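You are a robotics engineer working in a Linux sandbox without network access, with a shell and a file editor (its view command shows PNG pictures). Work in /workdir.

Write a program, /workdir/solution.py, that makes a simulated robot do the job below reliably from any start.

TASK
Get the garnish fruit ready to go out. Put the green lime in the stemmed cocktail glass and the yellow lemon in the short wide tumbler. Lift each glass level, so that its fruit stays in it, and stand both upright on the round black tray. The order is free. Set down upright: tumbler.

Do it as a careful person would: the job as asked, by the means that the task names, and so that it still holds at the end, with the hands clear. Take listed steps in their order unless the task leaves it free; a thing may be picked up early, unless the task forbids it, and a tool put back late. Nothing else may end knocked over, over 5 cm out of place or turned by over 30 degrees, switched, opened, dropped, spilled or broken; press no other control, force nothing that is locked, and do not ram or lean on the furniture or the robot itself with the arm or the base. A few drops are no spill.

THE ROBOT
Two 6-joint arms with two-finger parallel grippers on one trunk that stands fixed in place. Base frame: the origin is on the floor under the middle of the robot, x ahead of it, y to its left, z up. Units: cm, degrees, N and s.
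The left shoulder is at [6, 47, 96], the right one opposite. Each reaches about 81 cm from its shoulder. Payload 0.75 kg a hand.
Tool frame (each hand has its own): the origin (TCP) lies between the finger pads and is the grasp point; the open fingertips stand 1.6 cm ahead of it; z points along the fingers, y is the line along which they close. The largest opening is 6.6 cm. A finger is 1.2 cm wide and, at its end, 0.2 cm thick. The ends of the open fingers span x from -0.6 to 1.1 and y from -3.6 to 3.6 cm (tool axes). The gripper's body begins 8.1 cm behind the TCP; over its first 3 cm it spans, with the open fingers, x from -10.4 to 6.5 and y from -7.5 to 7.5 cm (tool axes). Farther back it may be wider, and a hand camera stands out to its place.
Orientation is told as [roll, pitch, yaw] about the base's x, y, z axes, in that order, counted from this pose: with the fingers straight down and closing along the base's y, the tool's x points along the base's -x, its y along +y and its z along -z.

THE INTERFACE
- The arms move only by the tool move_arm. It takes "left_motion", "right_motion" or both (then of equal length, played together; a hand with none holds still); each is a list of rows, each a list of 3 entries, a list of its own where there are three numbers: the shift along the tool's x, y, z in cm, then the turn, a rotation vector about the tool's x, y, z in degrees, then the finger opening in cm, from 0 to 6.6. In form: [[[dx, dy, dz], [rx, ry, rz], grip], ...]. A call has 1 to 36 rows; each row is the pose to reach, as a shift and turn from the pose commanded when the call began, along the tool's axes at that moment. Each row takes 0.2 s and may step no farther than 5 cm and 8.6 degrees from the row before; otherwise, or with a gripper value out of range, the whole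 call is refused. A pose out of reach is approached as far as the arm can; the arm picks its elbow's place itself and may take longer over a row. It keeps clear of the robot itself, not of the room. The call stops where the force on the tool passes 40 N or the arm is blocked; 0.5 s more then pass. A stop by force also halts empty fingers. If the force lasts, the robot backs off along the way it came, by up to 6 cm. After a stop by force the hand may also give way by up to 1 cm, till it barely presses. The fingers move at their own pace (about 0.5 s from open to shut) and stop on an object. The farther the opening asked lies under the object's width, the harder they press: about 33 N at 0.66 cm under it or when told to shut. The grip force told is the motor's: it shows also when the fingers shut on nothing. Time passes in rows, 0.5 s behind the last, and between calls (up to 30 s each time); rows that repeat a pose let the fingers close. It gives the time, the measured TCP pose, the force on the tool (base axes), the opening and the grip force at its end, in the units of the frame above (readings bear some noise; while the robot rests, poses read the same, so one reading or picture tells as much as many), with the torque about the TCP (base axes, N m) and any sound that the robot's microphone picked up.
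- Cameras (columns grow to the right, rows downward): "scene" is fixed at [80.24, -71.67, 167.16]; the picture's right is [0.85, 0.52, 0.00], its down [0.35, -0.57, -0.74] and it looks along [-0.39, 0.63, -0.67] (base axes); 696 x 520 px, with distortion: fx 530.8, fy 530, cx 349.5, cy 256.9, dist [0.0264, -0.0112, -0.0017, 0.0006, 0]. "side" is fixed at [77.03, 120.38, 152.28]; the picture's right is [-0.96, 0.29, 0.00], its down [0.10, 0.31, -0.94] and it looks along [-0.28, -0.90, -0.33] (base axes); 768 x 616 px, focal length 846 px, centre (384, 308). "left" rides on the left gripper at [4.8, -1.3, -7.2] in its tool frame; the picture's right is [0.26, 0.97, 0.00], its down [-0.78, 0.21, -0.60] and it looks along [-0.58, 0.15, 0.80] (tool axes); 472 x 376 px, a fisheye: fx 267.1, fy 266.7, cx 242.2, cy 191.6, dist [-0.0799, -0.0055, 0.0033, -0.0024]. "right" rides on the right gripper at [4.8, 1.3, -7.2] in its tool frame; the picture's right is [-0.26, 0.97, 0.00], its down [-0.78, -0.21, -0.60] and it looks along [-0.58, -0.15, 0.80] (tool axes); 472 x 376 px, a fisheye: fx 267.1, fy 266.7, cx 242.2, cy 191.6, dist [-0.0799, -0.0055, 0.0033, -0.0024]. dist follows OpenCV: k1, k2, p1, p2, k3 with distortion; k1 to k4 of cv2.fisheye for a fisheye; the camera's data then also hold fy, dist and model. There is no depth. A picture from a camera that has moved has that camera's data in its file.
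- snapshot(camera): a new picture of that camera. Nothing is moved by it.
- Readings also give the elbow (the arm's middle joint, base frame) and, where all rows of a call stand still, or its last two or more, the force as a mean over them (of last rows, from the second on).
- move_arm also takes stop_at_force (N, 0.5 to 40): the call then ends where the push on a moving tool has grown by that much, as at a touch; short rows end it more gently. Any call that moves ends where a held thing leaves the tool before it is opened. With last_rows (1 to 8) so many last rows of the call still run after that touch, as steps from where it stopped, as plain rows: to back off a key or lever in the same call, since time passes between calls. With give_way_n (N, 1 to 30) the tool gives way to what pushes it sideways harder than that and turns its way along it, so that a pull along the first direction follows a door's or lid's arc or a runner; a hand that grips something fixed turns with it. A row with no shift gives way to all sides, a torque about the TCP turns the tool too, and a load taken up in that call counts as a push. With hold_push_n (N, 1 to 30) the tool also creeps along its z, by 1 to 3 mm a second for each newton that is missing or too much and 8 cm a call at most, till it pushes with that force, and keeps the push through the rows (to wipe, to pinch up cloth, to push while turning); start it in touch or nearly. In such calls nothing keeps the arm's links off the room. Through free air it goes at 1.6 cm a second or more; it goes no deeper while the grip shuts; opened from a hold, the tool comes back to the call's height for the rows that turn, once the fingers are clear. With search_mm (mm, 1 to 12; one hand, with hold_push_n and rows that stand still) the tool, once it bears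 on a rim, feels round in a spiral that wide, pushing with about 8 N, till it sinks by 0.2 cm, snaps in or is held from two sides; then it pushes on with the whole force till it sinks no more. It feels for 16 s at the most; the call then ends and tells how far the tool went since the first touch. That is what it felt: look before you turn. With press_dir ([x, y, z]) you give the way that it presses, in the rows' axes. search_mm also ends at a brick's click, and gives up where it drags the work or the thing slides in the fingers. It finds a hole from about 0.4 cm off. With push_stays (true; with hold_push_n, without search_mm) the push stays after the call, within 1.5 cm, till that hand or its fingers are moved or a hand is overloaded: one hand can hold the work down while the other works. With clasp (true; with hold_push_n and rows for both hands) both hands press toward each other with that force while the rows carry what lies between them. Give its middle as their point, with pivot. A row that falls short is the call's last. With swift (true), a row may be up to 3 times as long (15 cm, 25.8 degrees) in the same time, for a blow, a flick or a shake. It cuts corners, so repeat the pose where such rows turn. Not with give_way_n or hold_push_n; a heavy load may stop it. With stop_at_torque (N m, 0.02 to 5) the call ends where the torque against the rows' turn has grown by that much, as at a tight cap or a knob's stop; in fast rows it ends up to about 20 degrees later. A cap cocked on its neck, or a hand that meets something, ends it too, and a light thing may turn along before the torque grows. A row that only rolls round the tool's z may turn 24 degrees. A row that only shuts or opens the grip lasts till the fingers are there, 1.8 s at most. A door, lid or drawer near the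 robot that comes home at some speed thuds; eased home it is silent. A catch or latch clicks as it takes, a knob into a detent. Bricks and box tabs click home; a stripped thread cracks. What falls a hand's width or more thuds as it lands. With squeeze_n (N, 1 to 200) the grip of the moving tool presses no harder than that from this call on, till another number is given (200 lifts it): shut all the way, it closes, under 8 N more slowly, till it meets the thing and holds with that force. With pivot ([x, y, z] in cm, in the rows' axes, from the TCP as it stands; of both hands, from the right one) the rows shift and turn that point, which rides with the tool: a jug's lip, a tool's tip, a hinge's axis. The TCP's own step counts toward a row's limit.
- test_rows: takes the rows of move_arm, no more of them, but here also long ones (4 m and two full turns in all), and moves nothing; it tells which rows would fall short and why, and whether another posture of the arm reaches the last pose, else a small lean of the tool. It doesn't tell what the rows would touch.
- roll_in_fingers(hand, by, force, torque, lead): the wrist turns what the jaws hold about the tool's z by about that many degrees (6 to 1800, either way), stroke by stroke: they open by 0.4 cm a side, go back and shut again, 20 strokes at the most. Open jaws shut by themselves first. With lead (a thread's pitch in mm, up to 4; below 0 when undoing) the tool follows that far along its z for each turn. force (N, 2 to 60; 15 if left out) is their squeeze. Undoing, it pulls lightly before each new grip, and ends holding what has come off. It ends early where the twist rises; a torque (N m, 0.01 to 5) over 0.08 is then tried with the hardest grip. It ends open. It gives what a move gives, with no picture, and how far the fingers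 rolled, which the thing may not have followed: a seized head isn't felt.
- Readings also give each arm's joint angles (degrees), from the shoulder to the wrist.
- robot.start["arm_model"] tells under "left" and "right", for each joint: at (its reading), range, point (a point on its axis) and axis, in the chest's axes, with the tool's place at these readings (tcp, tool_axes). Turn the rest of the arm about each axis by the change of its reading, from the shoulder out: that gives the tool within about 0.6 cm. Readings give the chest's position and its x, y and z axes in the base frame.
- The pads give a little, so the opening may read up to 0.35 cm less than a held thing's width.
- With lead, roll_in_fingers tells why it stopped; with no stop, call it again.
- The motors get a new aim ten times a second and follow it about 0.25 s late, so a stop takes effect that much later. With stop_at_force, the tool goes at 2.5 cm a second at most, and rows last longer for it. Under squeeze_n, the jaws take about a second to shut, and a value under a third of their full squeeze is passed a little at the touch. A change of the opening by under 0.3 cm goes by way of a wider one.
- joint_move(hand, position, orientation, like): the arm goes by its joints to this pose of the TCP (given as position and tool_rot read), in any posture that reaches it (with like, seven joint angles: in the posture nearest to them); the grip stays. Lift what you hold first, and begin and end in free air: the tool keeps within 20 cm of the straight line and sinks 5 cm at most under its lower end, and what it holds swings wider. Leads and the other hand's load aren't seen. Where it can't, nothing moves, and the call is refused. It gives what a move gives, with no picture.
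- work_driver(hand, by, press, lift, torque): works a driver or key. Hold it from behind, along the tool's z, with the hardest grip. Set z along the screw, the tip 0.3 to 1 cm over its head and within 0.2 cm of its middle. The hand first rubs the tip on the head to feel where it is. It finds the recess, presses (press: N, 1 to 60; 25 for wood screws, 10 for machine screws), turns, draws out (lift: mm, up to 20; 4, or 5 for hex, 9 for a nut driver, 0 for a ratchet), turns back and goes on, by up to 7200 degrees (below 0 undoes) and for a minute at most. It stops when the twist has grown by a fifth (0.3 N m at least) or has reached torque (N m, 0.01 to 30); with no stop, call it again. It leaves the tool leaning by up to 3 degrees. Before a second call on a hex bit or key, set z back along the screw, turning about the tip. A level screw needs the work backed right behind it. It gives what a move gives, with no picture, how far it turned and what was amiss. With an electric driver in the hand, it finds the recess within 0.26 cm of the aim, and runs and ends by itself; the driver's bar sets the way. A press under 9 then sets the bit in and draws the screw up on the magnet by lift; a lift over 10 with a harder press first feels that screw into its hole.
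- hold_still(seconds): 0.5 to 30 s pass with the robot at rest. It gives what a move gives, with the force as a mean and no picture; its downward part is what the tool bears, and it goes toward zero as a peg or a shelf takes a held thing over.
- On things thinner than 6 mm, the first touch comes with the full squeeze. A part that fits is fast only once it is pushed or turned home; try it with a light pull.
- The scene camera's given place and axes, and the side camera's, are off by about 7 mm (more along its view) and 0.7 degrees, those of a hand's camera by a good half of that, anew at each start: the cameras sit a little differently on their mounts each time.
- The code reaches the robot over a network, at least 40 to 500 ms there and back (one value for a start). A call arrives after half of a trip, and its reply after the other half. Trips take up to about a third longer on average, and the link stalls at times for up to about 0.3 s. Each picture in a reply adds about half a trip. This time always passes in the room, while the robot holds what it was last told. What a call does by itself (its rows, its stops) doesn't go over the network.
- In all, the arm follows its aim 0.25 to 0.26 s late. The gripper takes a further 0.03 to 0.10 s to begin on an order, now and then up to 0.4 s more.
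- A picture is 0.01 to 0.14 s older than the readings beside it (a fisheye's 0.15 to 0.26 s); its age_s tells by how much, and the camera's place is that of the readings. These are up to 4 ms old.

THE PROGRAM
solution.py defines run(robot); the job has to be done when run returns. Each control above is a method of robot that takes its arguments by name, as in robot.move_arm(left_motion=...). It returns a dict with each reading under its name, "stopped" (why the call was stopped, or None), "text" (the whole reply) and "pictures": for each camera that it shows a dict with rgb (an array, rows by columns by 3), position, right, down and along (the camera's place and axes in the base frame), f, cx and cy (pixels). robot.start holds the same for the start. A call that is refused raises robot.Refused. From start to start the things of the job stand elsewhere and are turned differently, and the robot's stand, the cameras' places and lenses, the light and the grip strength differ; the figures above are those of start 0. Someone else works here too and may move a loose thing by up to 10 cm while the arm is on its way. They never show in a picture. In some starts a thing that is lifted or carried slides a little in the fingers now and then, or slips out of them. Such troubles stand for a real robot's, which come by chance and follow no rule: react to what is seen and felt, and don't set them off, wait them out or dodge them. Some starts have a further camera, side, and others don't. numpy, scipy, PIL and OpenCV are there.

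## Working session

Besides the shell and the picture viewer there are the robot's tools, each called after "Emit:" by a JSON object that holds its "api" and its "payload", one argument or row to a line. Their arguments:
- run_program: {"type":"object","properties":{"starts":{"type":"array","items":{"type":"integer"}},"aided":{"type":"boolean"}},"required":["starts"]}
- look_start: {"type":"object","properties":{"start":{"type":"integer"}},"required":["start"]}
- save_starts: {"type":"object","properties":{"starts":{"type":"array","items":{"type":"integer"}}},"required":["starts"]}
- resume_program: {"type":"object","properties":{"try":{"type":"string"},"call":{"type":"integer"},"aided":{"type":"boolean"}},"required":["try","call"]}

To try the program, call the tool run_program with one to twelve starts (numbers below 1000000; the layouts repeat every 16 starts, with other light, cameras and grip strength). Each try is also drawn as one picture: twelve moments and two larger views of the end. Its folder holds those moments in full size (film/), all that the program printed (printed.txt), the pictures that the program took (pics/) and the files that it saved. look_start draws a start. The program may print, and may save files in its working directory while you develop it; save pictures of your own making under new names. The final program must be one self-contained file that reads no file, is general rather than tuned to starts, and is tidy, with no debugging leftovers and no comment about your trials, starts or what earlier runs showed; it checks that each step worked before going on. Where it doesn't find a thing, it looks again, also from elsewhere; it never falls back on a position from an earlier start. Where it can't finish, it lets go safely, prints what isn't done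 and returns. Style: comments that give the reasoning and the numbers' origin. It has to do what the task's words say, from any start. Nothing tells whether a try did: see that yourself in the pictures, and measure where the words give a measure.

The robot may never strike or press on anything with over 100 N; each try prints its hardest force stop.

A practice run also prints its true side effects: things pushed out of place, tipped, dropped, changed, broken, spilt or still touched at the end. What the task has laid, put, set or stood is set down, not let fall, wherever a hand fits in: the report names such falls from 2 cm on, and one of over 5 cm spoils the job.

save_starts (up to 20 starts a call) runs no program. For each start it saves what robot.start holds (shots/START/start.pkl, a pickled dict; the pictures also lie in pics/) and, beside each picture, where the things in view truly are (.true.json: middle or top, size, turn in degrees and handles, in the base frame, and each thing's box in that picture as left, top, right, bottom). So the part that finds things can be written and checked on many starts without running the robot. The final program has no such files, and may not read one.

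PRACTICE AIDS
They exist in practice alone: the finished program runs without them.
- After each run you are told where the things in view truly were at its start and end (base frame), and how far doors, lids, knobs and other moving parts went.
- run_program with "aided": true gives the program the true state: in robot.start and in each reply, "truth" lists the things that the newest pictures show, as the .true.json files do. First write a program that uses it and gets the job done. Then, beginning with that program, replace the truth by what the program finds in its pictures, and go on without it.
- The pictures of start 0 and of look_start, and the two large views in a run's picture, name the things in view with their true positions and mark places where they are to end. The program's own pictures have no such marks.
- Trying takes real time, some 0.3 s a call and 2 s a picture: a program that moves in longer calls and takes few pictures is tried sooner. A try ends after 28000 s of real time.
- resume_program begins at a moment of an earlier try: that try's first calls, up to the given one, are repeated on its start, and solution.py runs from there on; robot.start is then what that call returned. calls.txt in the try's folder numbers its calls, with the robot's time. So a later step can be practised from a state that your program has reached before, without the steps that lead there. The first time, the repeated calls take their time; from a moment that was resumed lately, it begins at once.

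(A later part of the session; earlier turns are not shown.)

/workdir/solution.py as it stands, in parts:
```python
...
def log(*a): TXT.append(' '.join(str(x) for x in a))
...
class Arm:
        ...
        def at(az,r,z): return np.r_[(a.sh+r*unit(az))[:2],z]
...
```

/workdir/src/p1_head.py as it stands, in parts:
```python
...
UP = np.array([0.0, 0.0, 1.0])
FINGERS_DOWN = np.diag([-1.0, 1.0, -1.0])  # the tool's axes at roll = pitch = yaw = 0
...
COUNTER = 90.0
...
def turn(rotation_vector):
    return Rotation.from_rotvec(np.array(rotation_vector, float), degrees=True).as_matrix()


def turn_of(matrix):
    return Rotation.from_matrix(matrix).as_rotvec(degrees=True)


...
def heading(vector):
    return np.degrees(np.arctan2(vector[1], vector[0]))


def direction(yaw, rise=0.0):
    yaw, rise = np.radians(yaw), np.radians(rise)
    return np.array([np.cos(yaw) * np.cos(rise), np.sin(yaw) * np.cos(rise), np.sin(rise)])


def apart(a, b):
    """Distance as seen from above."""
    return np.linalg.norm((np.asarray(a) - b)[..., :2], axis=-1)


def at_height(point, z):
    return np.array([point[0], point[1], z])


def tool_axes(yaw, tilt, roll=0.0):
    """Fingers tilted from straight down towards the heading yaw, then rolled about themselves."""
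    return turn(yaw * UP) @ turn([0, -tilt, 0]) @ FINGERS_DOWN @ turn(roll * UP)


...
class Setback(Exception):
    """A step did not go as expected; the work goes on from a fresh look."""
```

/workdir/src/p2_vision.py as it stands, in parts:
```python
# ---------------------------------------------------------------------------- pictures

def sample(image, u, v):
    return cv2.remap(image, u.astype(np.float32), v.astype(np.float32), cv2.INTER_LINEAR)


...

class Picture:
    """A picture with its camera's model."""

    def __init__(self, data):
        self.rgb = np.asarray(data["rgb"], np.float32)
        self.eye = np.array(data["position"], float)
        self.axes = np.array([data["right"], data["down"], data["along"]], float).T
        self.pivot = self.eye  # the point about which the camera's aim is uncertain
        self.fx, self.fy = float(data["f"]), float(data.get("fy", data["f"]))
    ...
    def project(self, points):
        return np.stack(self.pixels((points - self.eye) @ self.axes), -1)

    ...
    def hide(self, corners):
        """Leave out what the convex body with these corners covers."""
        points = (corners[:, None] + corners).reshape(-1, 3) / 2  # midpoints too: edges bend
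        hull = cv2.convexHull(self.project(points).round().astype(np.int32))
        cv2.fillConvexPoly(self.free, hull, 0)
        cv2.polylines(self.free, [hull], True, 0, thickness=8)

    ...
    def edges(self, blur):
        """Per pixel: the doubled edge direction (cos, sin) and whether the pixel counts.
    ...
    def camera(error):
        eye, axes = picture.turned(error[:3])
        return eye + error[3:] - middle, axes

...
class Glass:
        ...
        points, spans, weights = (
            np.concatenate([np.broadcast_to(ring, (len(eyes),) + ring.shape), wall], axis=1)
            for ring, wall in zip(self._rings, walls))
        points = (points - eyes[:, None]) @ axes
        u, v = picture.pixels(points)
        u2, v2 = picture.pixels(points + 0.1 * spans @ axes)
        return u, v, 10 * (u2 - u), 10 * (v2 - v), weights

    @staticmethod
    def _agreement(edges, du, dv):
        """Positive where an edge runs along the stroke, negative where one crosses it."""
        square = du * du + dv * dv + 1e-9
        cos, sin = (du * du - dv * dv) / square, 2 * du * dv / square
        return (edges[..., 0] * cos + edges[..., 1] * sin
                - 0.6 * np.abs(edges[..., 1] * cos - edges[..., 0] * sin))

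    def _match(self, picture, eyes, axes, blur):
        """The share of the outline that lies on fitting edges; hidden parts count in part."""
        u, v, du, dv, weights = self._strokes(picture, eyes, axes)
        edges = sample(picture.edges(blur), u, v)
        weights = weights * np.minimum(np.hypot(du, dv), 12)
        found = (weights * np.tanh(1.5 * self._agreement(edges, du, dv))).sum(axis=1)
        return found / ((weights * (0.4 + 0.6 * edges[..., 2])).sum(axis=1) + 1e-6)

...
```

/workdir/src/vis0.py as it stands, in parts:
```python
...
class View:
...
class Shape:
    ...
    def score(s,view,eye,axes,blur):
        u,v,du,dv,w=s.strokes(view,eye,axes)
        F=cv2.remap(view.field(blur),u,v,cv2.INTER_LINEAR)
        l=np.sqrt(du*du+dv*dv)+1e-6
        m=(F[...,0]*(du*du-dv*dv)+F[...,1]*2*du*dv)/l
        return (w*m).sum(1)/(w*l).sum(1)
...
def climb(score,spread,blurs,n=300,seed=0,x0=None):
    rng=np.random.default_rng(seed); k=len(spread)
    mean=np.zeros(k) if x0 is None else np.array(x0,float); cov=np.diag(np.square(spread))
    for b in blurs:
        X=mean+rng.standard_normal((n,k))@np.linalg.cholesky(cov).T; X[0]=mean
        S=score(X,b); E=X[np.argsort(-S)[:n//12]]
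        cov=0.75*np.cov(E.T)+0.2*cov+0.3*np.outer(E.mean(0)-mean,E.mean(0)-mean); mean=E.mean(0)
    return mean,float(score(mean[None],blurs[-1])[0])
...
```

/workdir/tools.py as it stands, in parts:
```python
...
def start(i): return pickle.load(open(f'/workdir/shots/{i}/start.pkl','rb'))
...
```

```bash
cd /workdir
cat > mk.sh <<'E'
#!/bin/bash
cd /workdir; cat src/p1_head.py src/p2_vision.py src/p3_hand.py src/p4_job.py > solution.py
[ -n "$1" ] && cat src/dev.py >> solution.py
[ -n "$2" ] && cat src/$2.py >> solution.py
python -c "import ast;ast.parse(open('solution.py').read())"; awk 'length>100{print FILENAME": "FNR}' src/p?_*.py; wc -l solution.py
E
chmod +x mk.sh
cat > src/p3_hand.py <<'E'

# ---------------------------------------------------------------------------- the arms

Pose = namedtuple("Pose", "point axes")

UPPER_ARM, FOREARM, WRIST_TO_TCP = 30.6, 30.0, 20.0  # between the axes of the arm's model
# How far the joints' readings may be off: yaw, forearm dip, forearm roll, bend, tool roll.
JOINT_SPREAD = np.array([1.0, 1.4, 3.0, 3.0, 3.0])
BRISK, STEADY, GENTLE = 13.0, 8.0, 4.0  # cm/s: empty, loaded, close to things
CLEAR_HEIGHT = COUNTER + 19.5  # fingers and a held fruit pass over the glasses here


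def shifted(pose, shift):
    return Pose(pose.point + shift, pose.axes)


def backed(pose, distance):
    return shifted(pose, -distance * pose.axes[:, 2])


def axes_from(joints):
    """The tool's axes at these five angles (shoulder and elbow count as one: the dip)."""
    yaw, dip, *wrist = joints
    forearm = turn(yaw * UP) @ turn([0, dip, 0])
    along, across, upwards = (forearm @ Rotation.from_euler("XYX", wrist, True).as_matrix()).T
    return np.c_[-upwards, across, along]


def misalignment(joints, offsets):
    """The turn about the TCP from the hand as read to the hand as it truly is."""
    return axes_from(joints + offsets) @ axes_from(joints).T


def both_fingers(points, opening):
    """Points given on one shut finger, on each of the two fingers at this opening."""
    return [(np.array(points) + [0, opening / 2, 0]) * [1, side, 1] for side in (-1, 1)]


# The gripper's shape in the tool frame, from its data sheet and its pictures.
FINGER_EDGES = [[(-0.17, 0, 1.3), (-1.98, 0.41, -4.36)], [(0.89, 0.17, 1.46), (1.77, 2.11, -2.96)],
                [(0.46, -0.03, 1.48), (-0.34, -0.05, 1.45)]]
FINGER_TIP = [(-0.5, 0, 1.55), (0.95, 0, 1.55), (0.95, 0.25, 1.55)]
FINGER_KNEE = [(-1.8, 0.3, -3.5), (1.9, 0.3, -3.5), (1.9, 2.4, -3.5), (-1.8, 2.4, -3.5)]
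FINGER_ROOT = [(3.1, 0.4, -4.9), (3.1, 3.2, -4.9), (3.2, 0.4, -6), (3.2, 3.6, -6),
               (-2.8, 0.4, -7), (-2.8, 4.2, -7), (2, 0.4, -7), (2, 4.2, -7)]
FINGER_BALLS = {(0.25, 0.2, 1): 0.6, (0.2, 0.6, -0.8): 1, (0, 1.2, -3): 1.7, (0.3, 1.8, -5.5): 2.6}
BODY_BALLS = {(0, -5.5, -8.3): 2.7, (0, -2, -8.3): 2.7, (0, 2, -8.3): 2.7, (0, 5.5, -8.3): 2.7,
              (-0.5, 0, -12): 3.6, (-0.5, 0, -16): 3.6, (0, 0, -20): 3.6, (-5, 0, -12.5): 1.8,
              (-8.7, 0, -11.7): 3.2, (5.4, -1.3, -7.9): 1.2, (5.4, 1.3, -7.9): 1.2}
WIDE_OPEN = 6.6


def clearance(pose, obstacles):
    """The least gap between the open gripper and upright cylinders (x, y, radius, bottom, top)."""
    middles = np.vstack([*both_fingers(list(FINGER_BALLS), WIDE_OPEN), list(BODY_BALLS)])
    radii = np.array(2 * list(FINGER_BALLS.values()) + list(BODY_BALLS.values()))
    middles = (pose.point + middles @ pose.axes.T)[:, None]
    beside = apart(middles[..., :2], obstacles[:, :2]) - obstacles[:, 2]
    beyond = np.maximum(obstacles[:, 3] - middles[..., 2], middles[..., 2] - obstacles[:, 4])
    return (np.hypot(np.maximum(beside, 0), np.maximum(beyond, 0)) - radii[:, None]).min()


def find_mount(picture, pose):
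    """How far a hand camera sits off its given place, from the open fingers' edges."""
    ends = np.vstack(both_fingers(FINGER_EDGES, WIDE_OPEN))
    points = pose.point + np.linspace(ends[:, 0], ends[:, 1], 17, axis=1) @ pose.axes.T

    def match(shifts, blur):
        pixels = picture.project(points - (shifts @ pose.axes.T)[:, None, None])
        u, v = ((pixels[:, :, 1:] + pixels[:, :, :-1]) / 2).reshape(len(shifts), -1, 2).T
        du, dv = np.diff(pixels, axis=2).reshape(len(shifts), -1, 2).T
        return (agreement(sample(picture.edges(blur), u, v), du, dv) * np.hypot(du, dv)).sum(0)

    best = np.zeros((1, 3))
    for step, count, blur in ((0.15, 8, 4.0), (0.06, 2, 2.0), (0.025, 2, 1.0), (0.01, 2, 0.7)):
        steps = step * np.array(list(product(range(-count, count + 1), repeat=3)))
        shifts = (best[:, None] + steps).reshape(-1, 3)
        best = shifts[np.argsort(-match(shifts, blur))[:12]]
    return best[0]


class Hand:
    """One arm.  Its poses are true ones: what the readings are off by is made up for here."""

    def __init__(self, robot, side):
        self.robot, self.side = robot, side
        self.outward = 1 if side == "left" else -1  # along the base's y
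        self.shoulder = np.add(robot.start["chest position"],
                               robot.start["arm_model"][side]["point"][1])
        self.offsets = np.zeros(5)
        self.opening = WIDE_OPEN
        self._read(robot.start)
        self.aim = self.home = self.reading  # rows count from the aim, not from where the arm is
        picture = Picture(robot.start["pictures"][side])
        self.mount = find_mount(picture, self.reading)
        self.eye = (picture.eye - self.reading.point) @ self.reading.axes + self.mount

    def _read(self, reply):
        turned = Rotation.from_euler("xyz", reply[f"{self.side}_tool_rot"], degrees=True)
        self.reading = Pose(np.array(reply[f"{self.side}_position"], float),
                            turned.as_matrix() @ FINGERS_DOWN)
        self.width = reply[f"{self.side}_width"]
        yaw, shoulder, _, elbow, roll, bend, spin = reply[f"{self.side}_joint angles"]
        mirror = -self.outward  # the left arm counts its yaw and rolls the other way round
        self.joints = np.array(
            [mirror * yaw, shoulder + elbow - 90, mirror * roll, bend, mirror * spin])

    @property
    def pose(self):
        return Pose(self.reading.point, misalignment(self.joints, self.offsets) @ self.reading.axes)

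    def look(self):
        picture = Picture(self.robot.snapshot(camera=self.side)["pictures"][self.side])
        point, axes = self.pose
        picture.eye, picture.pivot = point + axes @ self.eye, point
        picture.axes = misalignment(self.joints, self.offsets) @ picture.axes
        for part in (FINGER_TIP + FINGER_KNEE, FINGER_KNEE + FINGER_ROOT):
            for corners in both_fingers(part, self.width):
                picture.hide(point + corners @ axes.T)
        return picture

    def facing(self, target, axes, sight):
        """The pose with these axes that has the target at sight (tool axes) from the camera."""
        return Pose(target - axes @ (self.eye + np.multiply(sight, [1, self.outward, 1])), axes)

    def bearing(self, point):
        return heading(point - self.shoulder)

    # ------------------------------------------------------------------------ planning

    def _wrist(self, pose):
        return backed(pose, WRIST_TO_TCP).point - self.shoulder

    def _joints_for(self, pose):
        wrist = self._wrist(pose)
        stretch = np.linalg.norm(wrist)
        fold = (FOREARM ** 2 + stretch ** 2 - UPPER_ARM ** 2) / (2 * FOREARM * stretch)
        dip = np.degrees(np.arccos(np.clip(fold, -1, 1)) - np.arcsin(wrist[2] / stretch))
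        x, y, z = pose.axes.T
        in_forearm = (turn(heading(wrist) * UP) @ turn([0, dip, 0])).T @ np.c_[z, y, -x]
        return np.r_[heading(wrist), dip, Rotation.from_matrix(in_forearm).as_euler("XYX", True)]

    def _as_read(self, pose):
        return Pose(pose.point, axes_from(self._joints_for(pose) - self.offsets))

    def strain(self, pose):
        """0 for an easy pose, 1 for one just short of the arm's limits or a straight wrist."""
        pose = self._as_read(pose)
        stretch = np.linalg.norm(self._wrist(pose))
        *_, roll, bend, spin = np.abs(self._joints_for(pose))
        ranges = ((stretch, 53, 59.5), (stretch, 24, 15), (roll, 130, 165), (bend, 25, 8),
                  (bend, 110, 123), (spin, 140, 171))
        return max(0, *((value - easy) / (limit - easy) for value, easy, limit in ranges))

    def choose(self, options, poses_for, obstacles):
        """The best of options (drawback, option) whose poses are in reach and clear of things."""
        best, least = None, np.inf
        for drawback, option in sorted(options, key=lambda entry: entry[0]):
            if drawback >= least:
                break
            poses = poses_for(option)
            strain = max(self.strain(pose) for pose in poses)
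            gap = min(clearance(pose, obstacles) for pose in poses)
            cost = drawback + 3 * strain ** 2 + max(0, 2.5 - gap) ** 2
            if strain < 0.9 and gap > 0.1 and cost < least:
                best, least = option, cost
        if best is None:
            raise Setback(f"the {self.side} hand finds no way to get there")
        return best

    def _raised(self, pose):
        """The pose at the clear height or above, drawn in if the arm would be overstretched."""
        raised = shifted(pose, max(0, CLEAR_HEIGHT - pose.point[2]) * UP)
        while np.linalg.norm(self._wrist(raised)) > max(55, np.linalg.norm(self._wrist(pose))):
            raised = shifted(raised, -0.5 * direction(heading(self._wrist(pose))))
        return raised

    def _between(self, start, end, shares, by_joints):
        """Poses along an arc round the shoulder.

        The tool turns the shortest way, which keeps a glass level, or else as the joints do,
        which keeps a large turn within their ranges.
        """
        polar = np.array([[self.bearing(point), apart(point, self.shoulder), point[2]]
                          for point in (start.point, end.point)])
        joints = np.array([self._joints_for(start), self._joints_for(end)])
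        shortest = turn_of(end.axes @ start.axes.T)
        poses = []
        for share in shares:
            mix = np.array([1 - share, share])
            bearing, radius, z = mix @ polar
            axes = axes_from(mix @ joints) if by_joints else turn(share * shortest) @ start.axes
            poses.append(Pose(at_height(self.shoulder + radius * direction(bearing), z), axes))
        return poses

    # ------------------------------------------------------------------------ moving

    def _play(self, aims, **options):
        rows = [[((point - self.aim.point) @ self.aim.axes).tolist(),
                 turn_of(self.aim.axes.T @ axes).tolist(), float(self.opening)]
                for point, axes in aims]
        try:
            reply = self.robot.move_arm(**{f"{self.side}_motion": rows}, **options)
        except self.robot.Refused as refusal:
            raise Setback(f"a move was refused: {refusal}") from refusal
        self._read(reply)
        self.aim = aims[-1]
        if reply["stopped"] or "out of reach" in reply["text"]:
            self.aim = self.reading  # the robot goes on from where the arm got to
            raise Setback(reply["stopped"] or f"the {self.side} arm fell short")

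    def _drive(self, aim, speed, by_joints=False):
        """Ease in and out: jerks shake a load and show as force on the soft joints."""
        path = self._between(self.aim, aim, np.linspace(0, 1, 11), by_joints)
        seconds = 10 * max(max(np.linalg.norm(b.point - a.point) / speed,
                               np.linalg.norm(turn_of(a.axes.T @ b.axes)) / 24)  # degrees/s
                           for a, b in zip(path, path[1:]))
        rows = 2 + int(seconds / 0.2)
        if rows > 34:  # too long for one call
            self._drive(path[5], speed, by_joints)
            self._drive(aim, speed, by_joints)
        else:
            shares = np.sin(np.arange(1, rows + 1) / rows * np.pi / 2) ** 2
            self._play(self._between(self.aim, aim, shares, by_joints))

    def move(self, pose, speed=STEADY, within=None, by_joints=False):
        """Go to the pose; with within (cm), also make up for friction and sag till it is there."""
        if self.strain(pose) > 1.1:
            raise Setback(f"the {self.side} hand cannot reach that far")
        self._drive(self._as_read(pose), speed, by_joints)
        for _ in range(3):
            error = pose.point - self.pose.point
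            if within is None or np.abs(error).max() < within:
                break
            aim = shifted(self.aim, error)
            lag = aim.point - pose.point
            if apart(lag, 0) > 2 or not -2 < lag[2] < 4.5:  # more than friction and sag explain
                raise Setback(f"the {self.side} hand is held up")
            self._drive(aim, GENTLE)

    def travel(self, pose, speed=BRISK):
        """Go to the pose over the top of the glasses."""
        if self.pose.point[2] < CLEAR_HEIGHT - 2:
            self.move(self._raised(self.pose), speed)
        self.move(self._raised(pose), speed, by_joints=True)
        if pose.point[2] < CLEAR_HEIGHT:
            self.move(pose)

    def lower_to_touch(self, lowest):
        """Step down till the hand no longer follows; tells whether it stopped above lowest.

        The joints' friction hides a light touch from the force reading, but the arm is soft:
        an aim 1 cm too deep presses with some 6 N.
        """
        heights = [self.pose.point[2]]
        while heights[-1] > lowest:
            self._drive(shifted(self.aim, -0.35 * UP), GENTLE)
            heights.append(self.pose.point[2])
            pressed = heights[-1] - self.aim.point[2]
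            stalled = len(heights) > 2 and heights[-3] - heights[-1] < 0.2
            if pressed > (0.7 if stalled else 2.0):
                self._drive(shifted(self.aim, (pressed - 0.2) * UP), GENTLE)  # ease off again
                return True
        return False

    def open(self, width):
        self.opening = min(width, WIDE_OPEN)
        self._play([self.aim] * 3)

    def grip(self, force):
        """Shut the fingers with this force (N) at the most; gives the width they stop at."""
        self.opening = 0.0
        self._play([self.aim] * 5, squeeze_n=force)
        return self.width

E
python - <<'E'
s=open('/workdir/src/p2_vision.py').read()
old=s[s.index("    @staticmethod\n    def _agreement"):s.index("    def _match(")]
s=s.replace(old,"").replace("self._agreement","agreement")
s=s.replace('''class Picture:''','''def agreement(edges, du, dv):
    """Positive where an edge runs along the stroke (du, dv), negative where one crosses it."""
    square = du * du + dv * dv + 1e-9
    cos, sin = (du * du - dv * dv) / square, 2 * du * dv / square
    return (edges[..., 0] * cos + edges[..., 1] * sin
            - 0.6 * np.abs(edges[..., 1] * cos - edges[..., 0] * sin))


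class Picture:''')
open('/workdir/src/p2_vision.py','w').write(s)
E
cat > t8.py <<'E'
from tools import *
import sys,time; sys.path.insert(0,'src'); import vis0
exec(''.join(open(f'src/{n}.py').read() for n in ('p1_head','p2_vision','p3_hand')))
np.set_printoptions(suppress=True,precision=2)
class R: pass
D=[]
for i in range(16):
    r=R(); r.start=s=start(i)
    for c in ('left','right'):
        t=time.time(); h=Hand(r,c); t=time.time()-t
        v=vis0.View(s['pictures'][c]); P,A=h.reading; e=A.T@(v.eye-P); B=A.T@v.axes
        m=vis0.climb(lambda X,b:vis0.FINGERS.score(v,e+X,B,b),[.4]*3,[5,4,3,2,2,1,1,1,.7,.7])[0]-[0,0,.09]
        D.append(h.mount-m)
        if np.abs(h.mount-m).max()>.1 or i==0: print(i,c,h.mount,m,t,h.joints,h._joints_for(h.reading),turn_of(axes_from(h.joints).T@A))
print(np.mean(D,0),np.std(D,0))
E
python t8.py; grep -o "fell[^.]*\|[^.]*out of reach[^.]*" -a runs/003_start4/log.pkl | head -3
```

```text
0 left [-0.07  0.61  0.44] [-0.07  0.61  0.25] 0.16453051567077637 [  0.1 -18.5  -0.1 108.9   0.3] [  0.08 -18.54  -0.1  108.84   0.25] [ 0.   -0.1  -0.03]
0 right [-0.62  0.    0.12] [-0.62 -0.   -0.06] 0.10933732986450195 [  0.  -18.6  -0.1 108.9   0. ] [ -0.01 -18.56  -0.11 108.86  -0.05] [ 0.01 -0.   -0.03]
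1 left [ 0.15  0.55 -0.27] [ 0.16  0.55 -0.49] 0.10574579238891602 [ -0.1 -18.4   0.2 108.8   0.2] [ -0.06 -18.45   0.11 108.85   0.17] [ 0.09 -0.   -0.04]
1 right [-0.15  0.   -0.48] [-0.14  0.01 -0.69] 0.10712313652038574 [  0.1 -18.5  -0.1 108.9   0.1] [  0.13 -18.57  -0.1  108.97   0.2 ] [0.   0.   0.07]
2 left [ 0.17 -0.27 -0.15] [ 0.18 -0.28 -0.34] 0.10563349723815918 [  0.3 -18.4  -0.1 108.8   0.4] [  0.3  -18.44  -0.1  108.84   0.36] [ 0.    0.   -0.03]
2 right [ 0.16 -0.16  0.52] [ 0.16 -0.16  0.33] 0.10106396675109863 [  0.  -18.5  -0.1 108.9  -0.3] [  0.01 -18.47  -0.11 108.87  -0.22] [ 0.01 -0.    0.07]
3 left [-0.14 -0.28  0.09] [-0.13 -0.27 -0.1 ] 0.1057286262512207 [  0.1 -18.5  -0.  108.9   0.2] [  0.02 -18.58   0.   108.88   0.12] [-0.  -0.1 -0. ]
3 right [ 0.38 -0.08 -0.11] [ 0.38 -0.08 -0.29] 0.10518336296081543 [  0.1 -18.4  -0.1 108.9   0.2] [  0.03 -18.47  -0.1  108.88   0.2 ] [ 0.   -0.1   0.07]
4 left [0.08 0.4  0.56] [0.08 0.4  0.38] 0.10480046272277832 [ -0.  -18.5  -0.  108.9  -0.1] [ -0.05 -18.45  -0.   108.85  -0.15] [0. 0. 0.]
4 right [0.15 0.07 0.45] [0.15 0.07 0.26] 0.10683608055114746 [ -0.2 -18.4   0.2 108.9   0.1] [ -0.24 -18.38   0.21 108.88   0.13] [-0.01 -0.    0.06]
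5 left [ 0.05 -0.03  0.33] [ 0.05 -0.02  0.14] 0.1031489372253418 [ -0.  -18.5  -0.1 108.8   0.1] [  0.08 -18.53  -0.11 108.83   0.05] [ 0.01 -0.   -0.13]
5 right [-0.33 -0.19  0.7 ] [-0.32 -0.19  0.47] 0.10341525077819824 [  0.  -18.6   0.  108.9   0.1] [ -0.   -18.59   0.   108.89   0.2 ] [-0.   0.   0.1]
6 left [ 0.06 -0.04 -0.23] [ 0.07 -0.04 -0.45] 0.10482263565063477 [  0.1 -18.5  -0.  108.9   0.2] [  0.17 -18.49   0.   108.89   0.17] [-0.   0.  -0.1]
6 right [-0.08 -0.22  0.18] [-0.08 -0.23  0.  ] 0.1028597354888916 [  0.1 -18.6   0.1 108.9   0.1] [  0.13 -18.61   0.11 108.91   0.27] [-0.01 -0.    0.13]
7 left [-0.11  0.   -0.06] [-0.11 -0.   -0.25] 0.10790419578552246 [  0.1 -18.4  -0.1 108.9   0.2] [  0.11 -18.37  -0.1  108.77   0.07] [ 0.   -0.1  -0.13]
7 right [ 0.07  0.16 -0.31] [ 0.08  0.16 -0.53] 0.10372161865234375 [  0.  -18.4  -0.1 108.9   0. ] [ -0.01 -18.44  -0.11 108.84  -0.05] [ 0.01 -0.1  -0.03]
8 left [ 0.   -0.52  0.03] [ 0.   -0.52 -0.16] 0.1420142650604248 [ -0.1 -18.4   0.1 108.8  -0.1] [ -0.15 -18.45   0.1  108.85  -0.22] [-0.    0.   -0.07]
8 right [-0.09  0.19  0.07] [-0.09  0.19 -0.09] 0.10778188705444336 [  0.  -18.5  -0.1 108.9  -0.2] [ -0.04 -18.55  -0.11 108.95  -0.17] [ 0.01 -0.    0.07]
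9 left [ 0.48  0.12 -0.28] [ 0.49  0.12 -0.44] 0.1056828498840332 [  0.1 -18.4  -0.  108.9   0.1] [  0.   -18.44   0.   108.84   0.  ] [-0.  -0.1 -0. ]
9 right [0.01 0.44 0.04] [ 0.01  0.44 -0.15] 0.10011029243469238 [  0.1 -18.4  -0.2 108.9  -0.2] [  0.07 -18.45  -0.21 108.95  -0.2 ] [ 0.01 -0.    0.04]
10 left [-0.26 -0.15  0.74] [-0.25 -0.15  0.56] 0.10081076622009277 [ -0.  -18.3   0.1 108.9   0.1] [ -0.04 -18.38   0.11 108.88  -0.  ] [-0.01 -0.1  -0.07]
10 right [ 0.28  0.09 -0.1 ] [ 0.29  0.09 -0.32] 0.10096430778503418 [ -0.1 -18.5   0.  108.9  -0.1] [ -0.07 -18.49  -0.   108.89  -0.07] [0. 0. 0.]
11 left [-0.22 -0.02  0.64] [-0.22 -0.02  0.45] 0.10110163688659668 [  0.1 -18.5  -0.  108.8   0.2] [  0.02 -18.56   0.   108.86   0.12] [-0.  0. -0.]
11 right [ 0.81  0.43 -0.04] [ 0.82  0.44 -0.23] 0.10808992385864258 [  0.1 -18.5  -0.1 108.9   0.1] [  0.06 -18.59  -0.1  108.9    0.22] [ 0.   -0.1   0.17]
12 left [-0.39  0.26  0.48] [-0.39  0.25  0.28] 0.1014089584350586 [  0.2 -18.5  -0.1 108.8   0.2] [  0.18 -18.54  -0.1  108.74   0.14] [ 0.   -0.1  -0.03]
12 right [-0.38 -0.07  0.18] [-0.38 -0.08  0.01] 0.10000848770141602 [ -0.1 -18.6   0.2 108.9   0.1] [ -0.19 -18.58   0.21 108.88   0.08] [-0.01 -0.    0.06]
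13 left [0.1  0.25 0.38] [0.11 0.24 0.14] 0.09892940521240234 [ -0.1 -18.4   0.1 108.9  -0.1] [ -0.08 -18.43   0.1  108.93  -0.15] [-0.    0.   -0.07]
13 right [-0.46  0.15  0.91] [-0.46  0.16  0.72] 0.10061883926391602 [  0.  -18.6  -0.1 108.9  -0.2] [  0.06 -18.54  -0.11 108.94  -0.07] [0.01 0.1  0.07]
14 left [-0.26 -0.24  0.84] [-0.26 -0.24  0.63] 0.10531854629516602 [  0.1 -18.4  -0.  108.9   0.2] [  0.12 -18.54   0.   108.94   0.12] [-0.  -0.1 -0.1]
14 right [-0.35  0.03  0.27] [-0.35  0.04  0.06] 0.10831427574157715 [  0.  -18.5  -0.2 108.9  -0.1] [  0.09 -18.52  -0.21 108.92   0.03] [ 0.01 -0.    0.04]
15 left [-0.05 -0.54  0.3 ] [-0.05 -0.54  0.13] 0.10690093040466309 [  0.1 -18.5  -0.  108.8   0.3] [  0.05 -18.52   0.   108.82   0.25] [-0.  0. -0.]
15 right [-0.33  0.25  0.56] [-0.33  0.24  0.37] 0.10282063484191895 [  0.  -18.5  -0.1 108.9   0. ] [ -0.11 -18.52  -0.11 108.81  -0.04] [ 0.   -0.1   0.07]
[-0.    0.    0.19] [0.   0.   0.02]
left hand out of reach, approached as far as the arm can: row 11 (row 11: the arm is stretched; short by 0
8left hand out of reach, approached as far as the arm can
```

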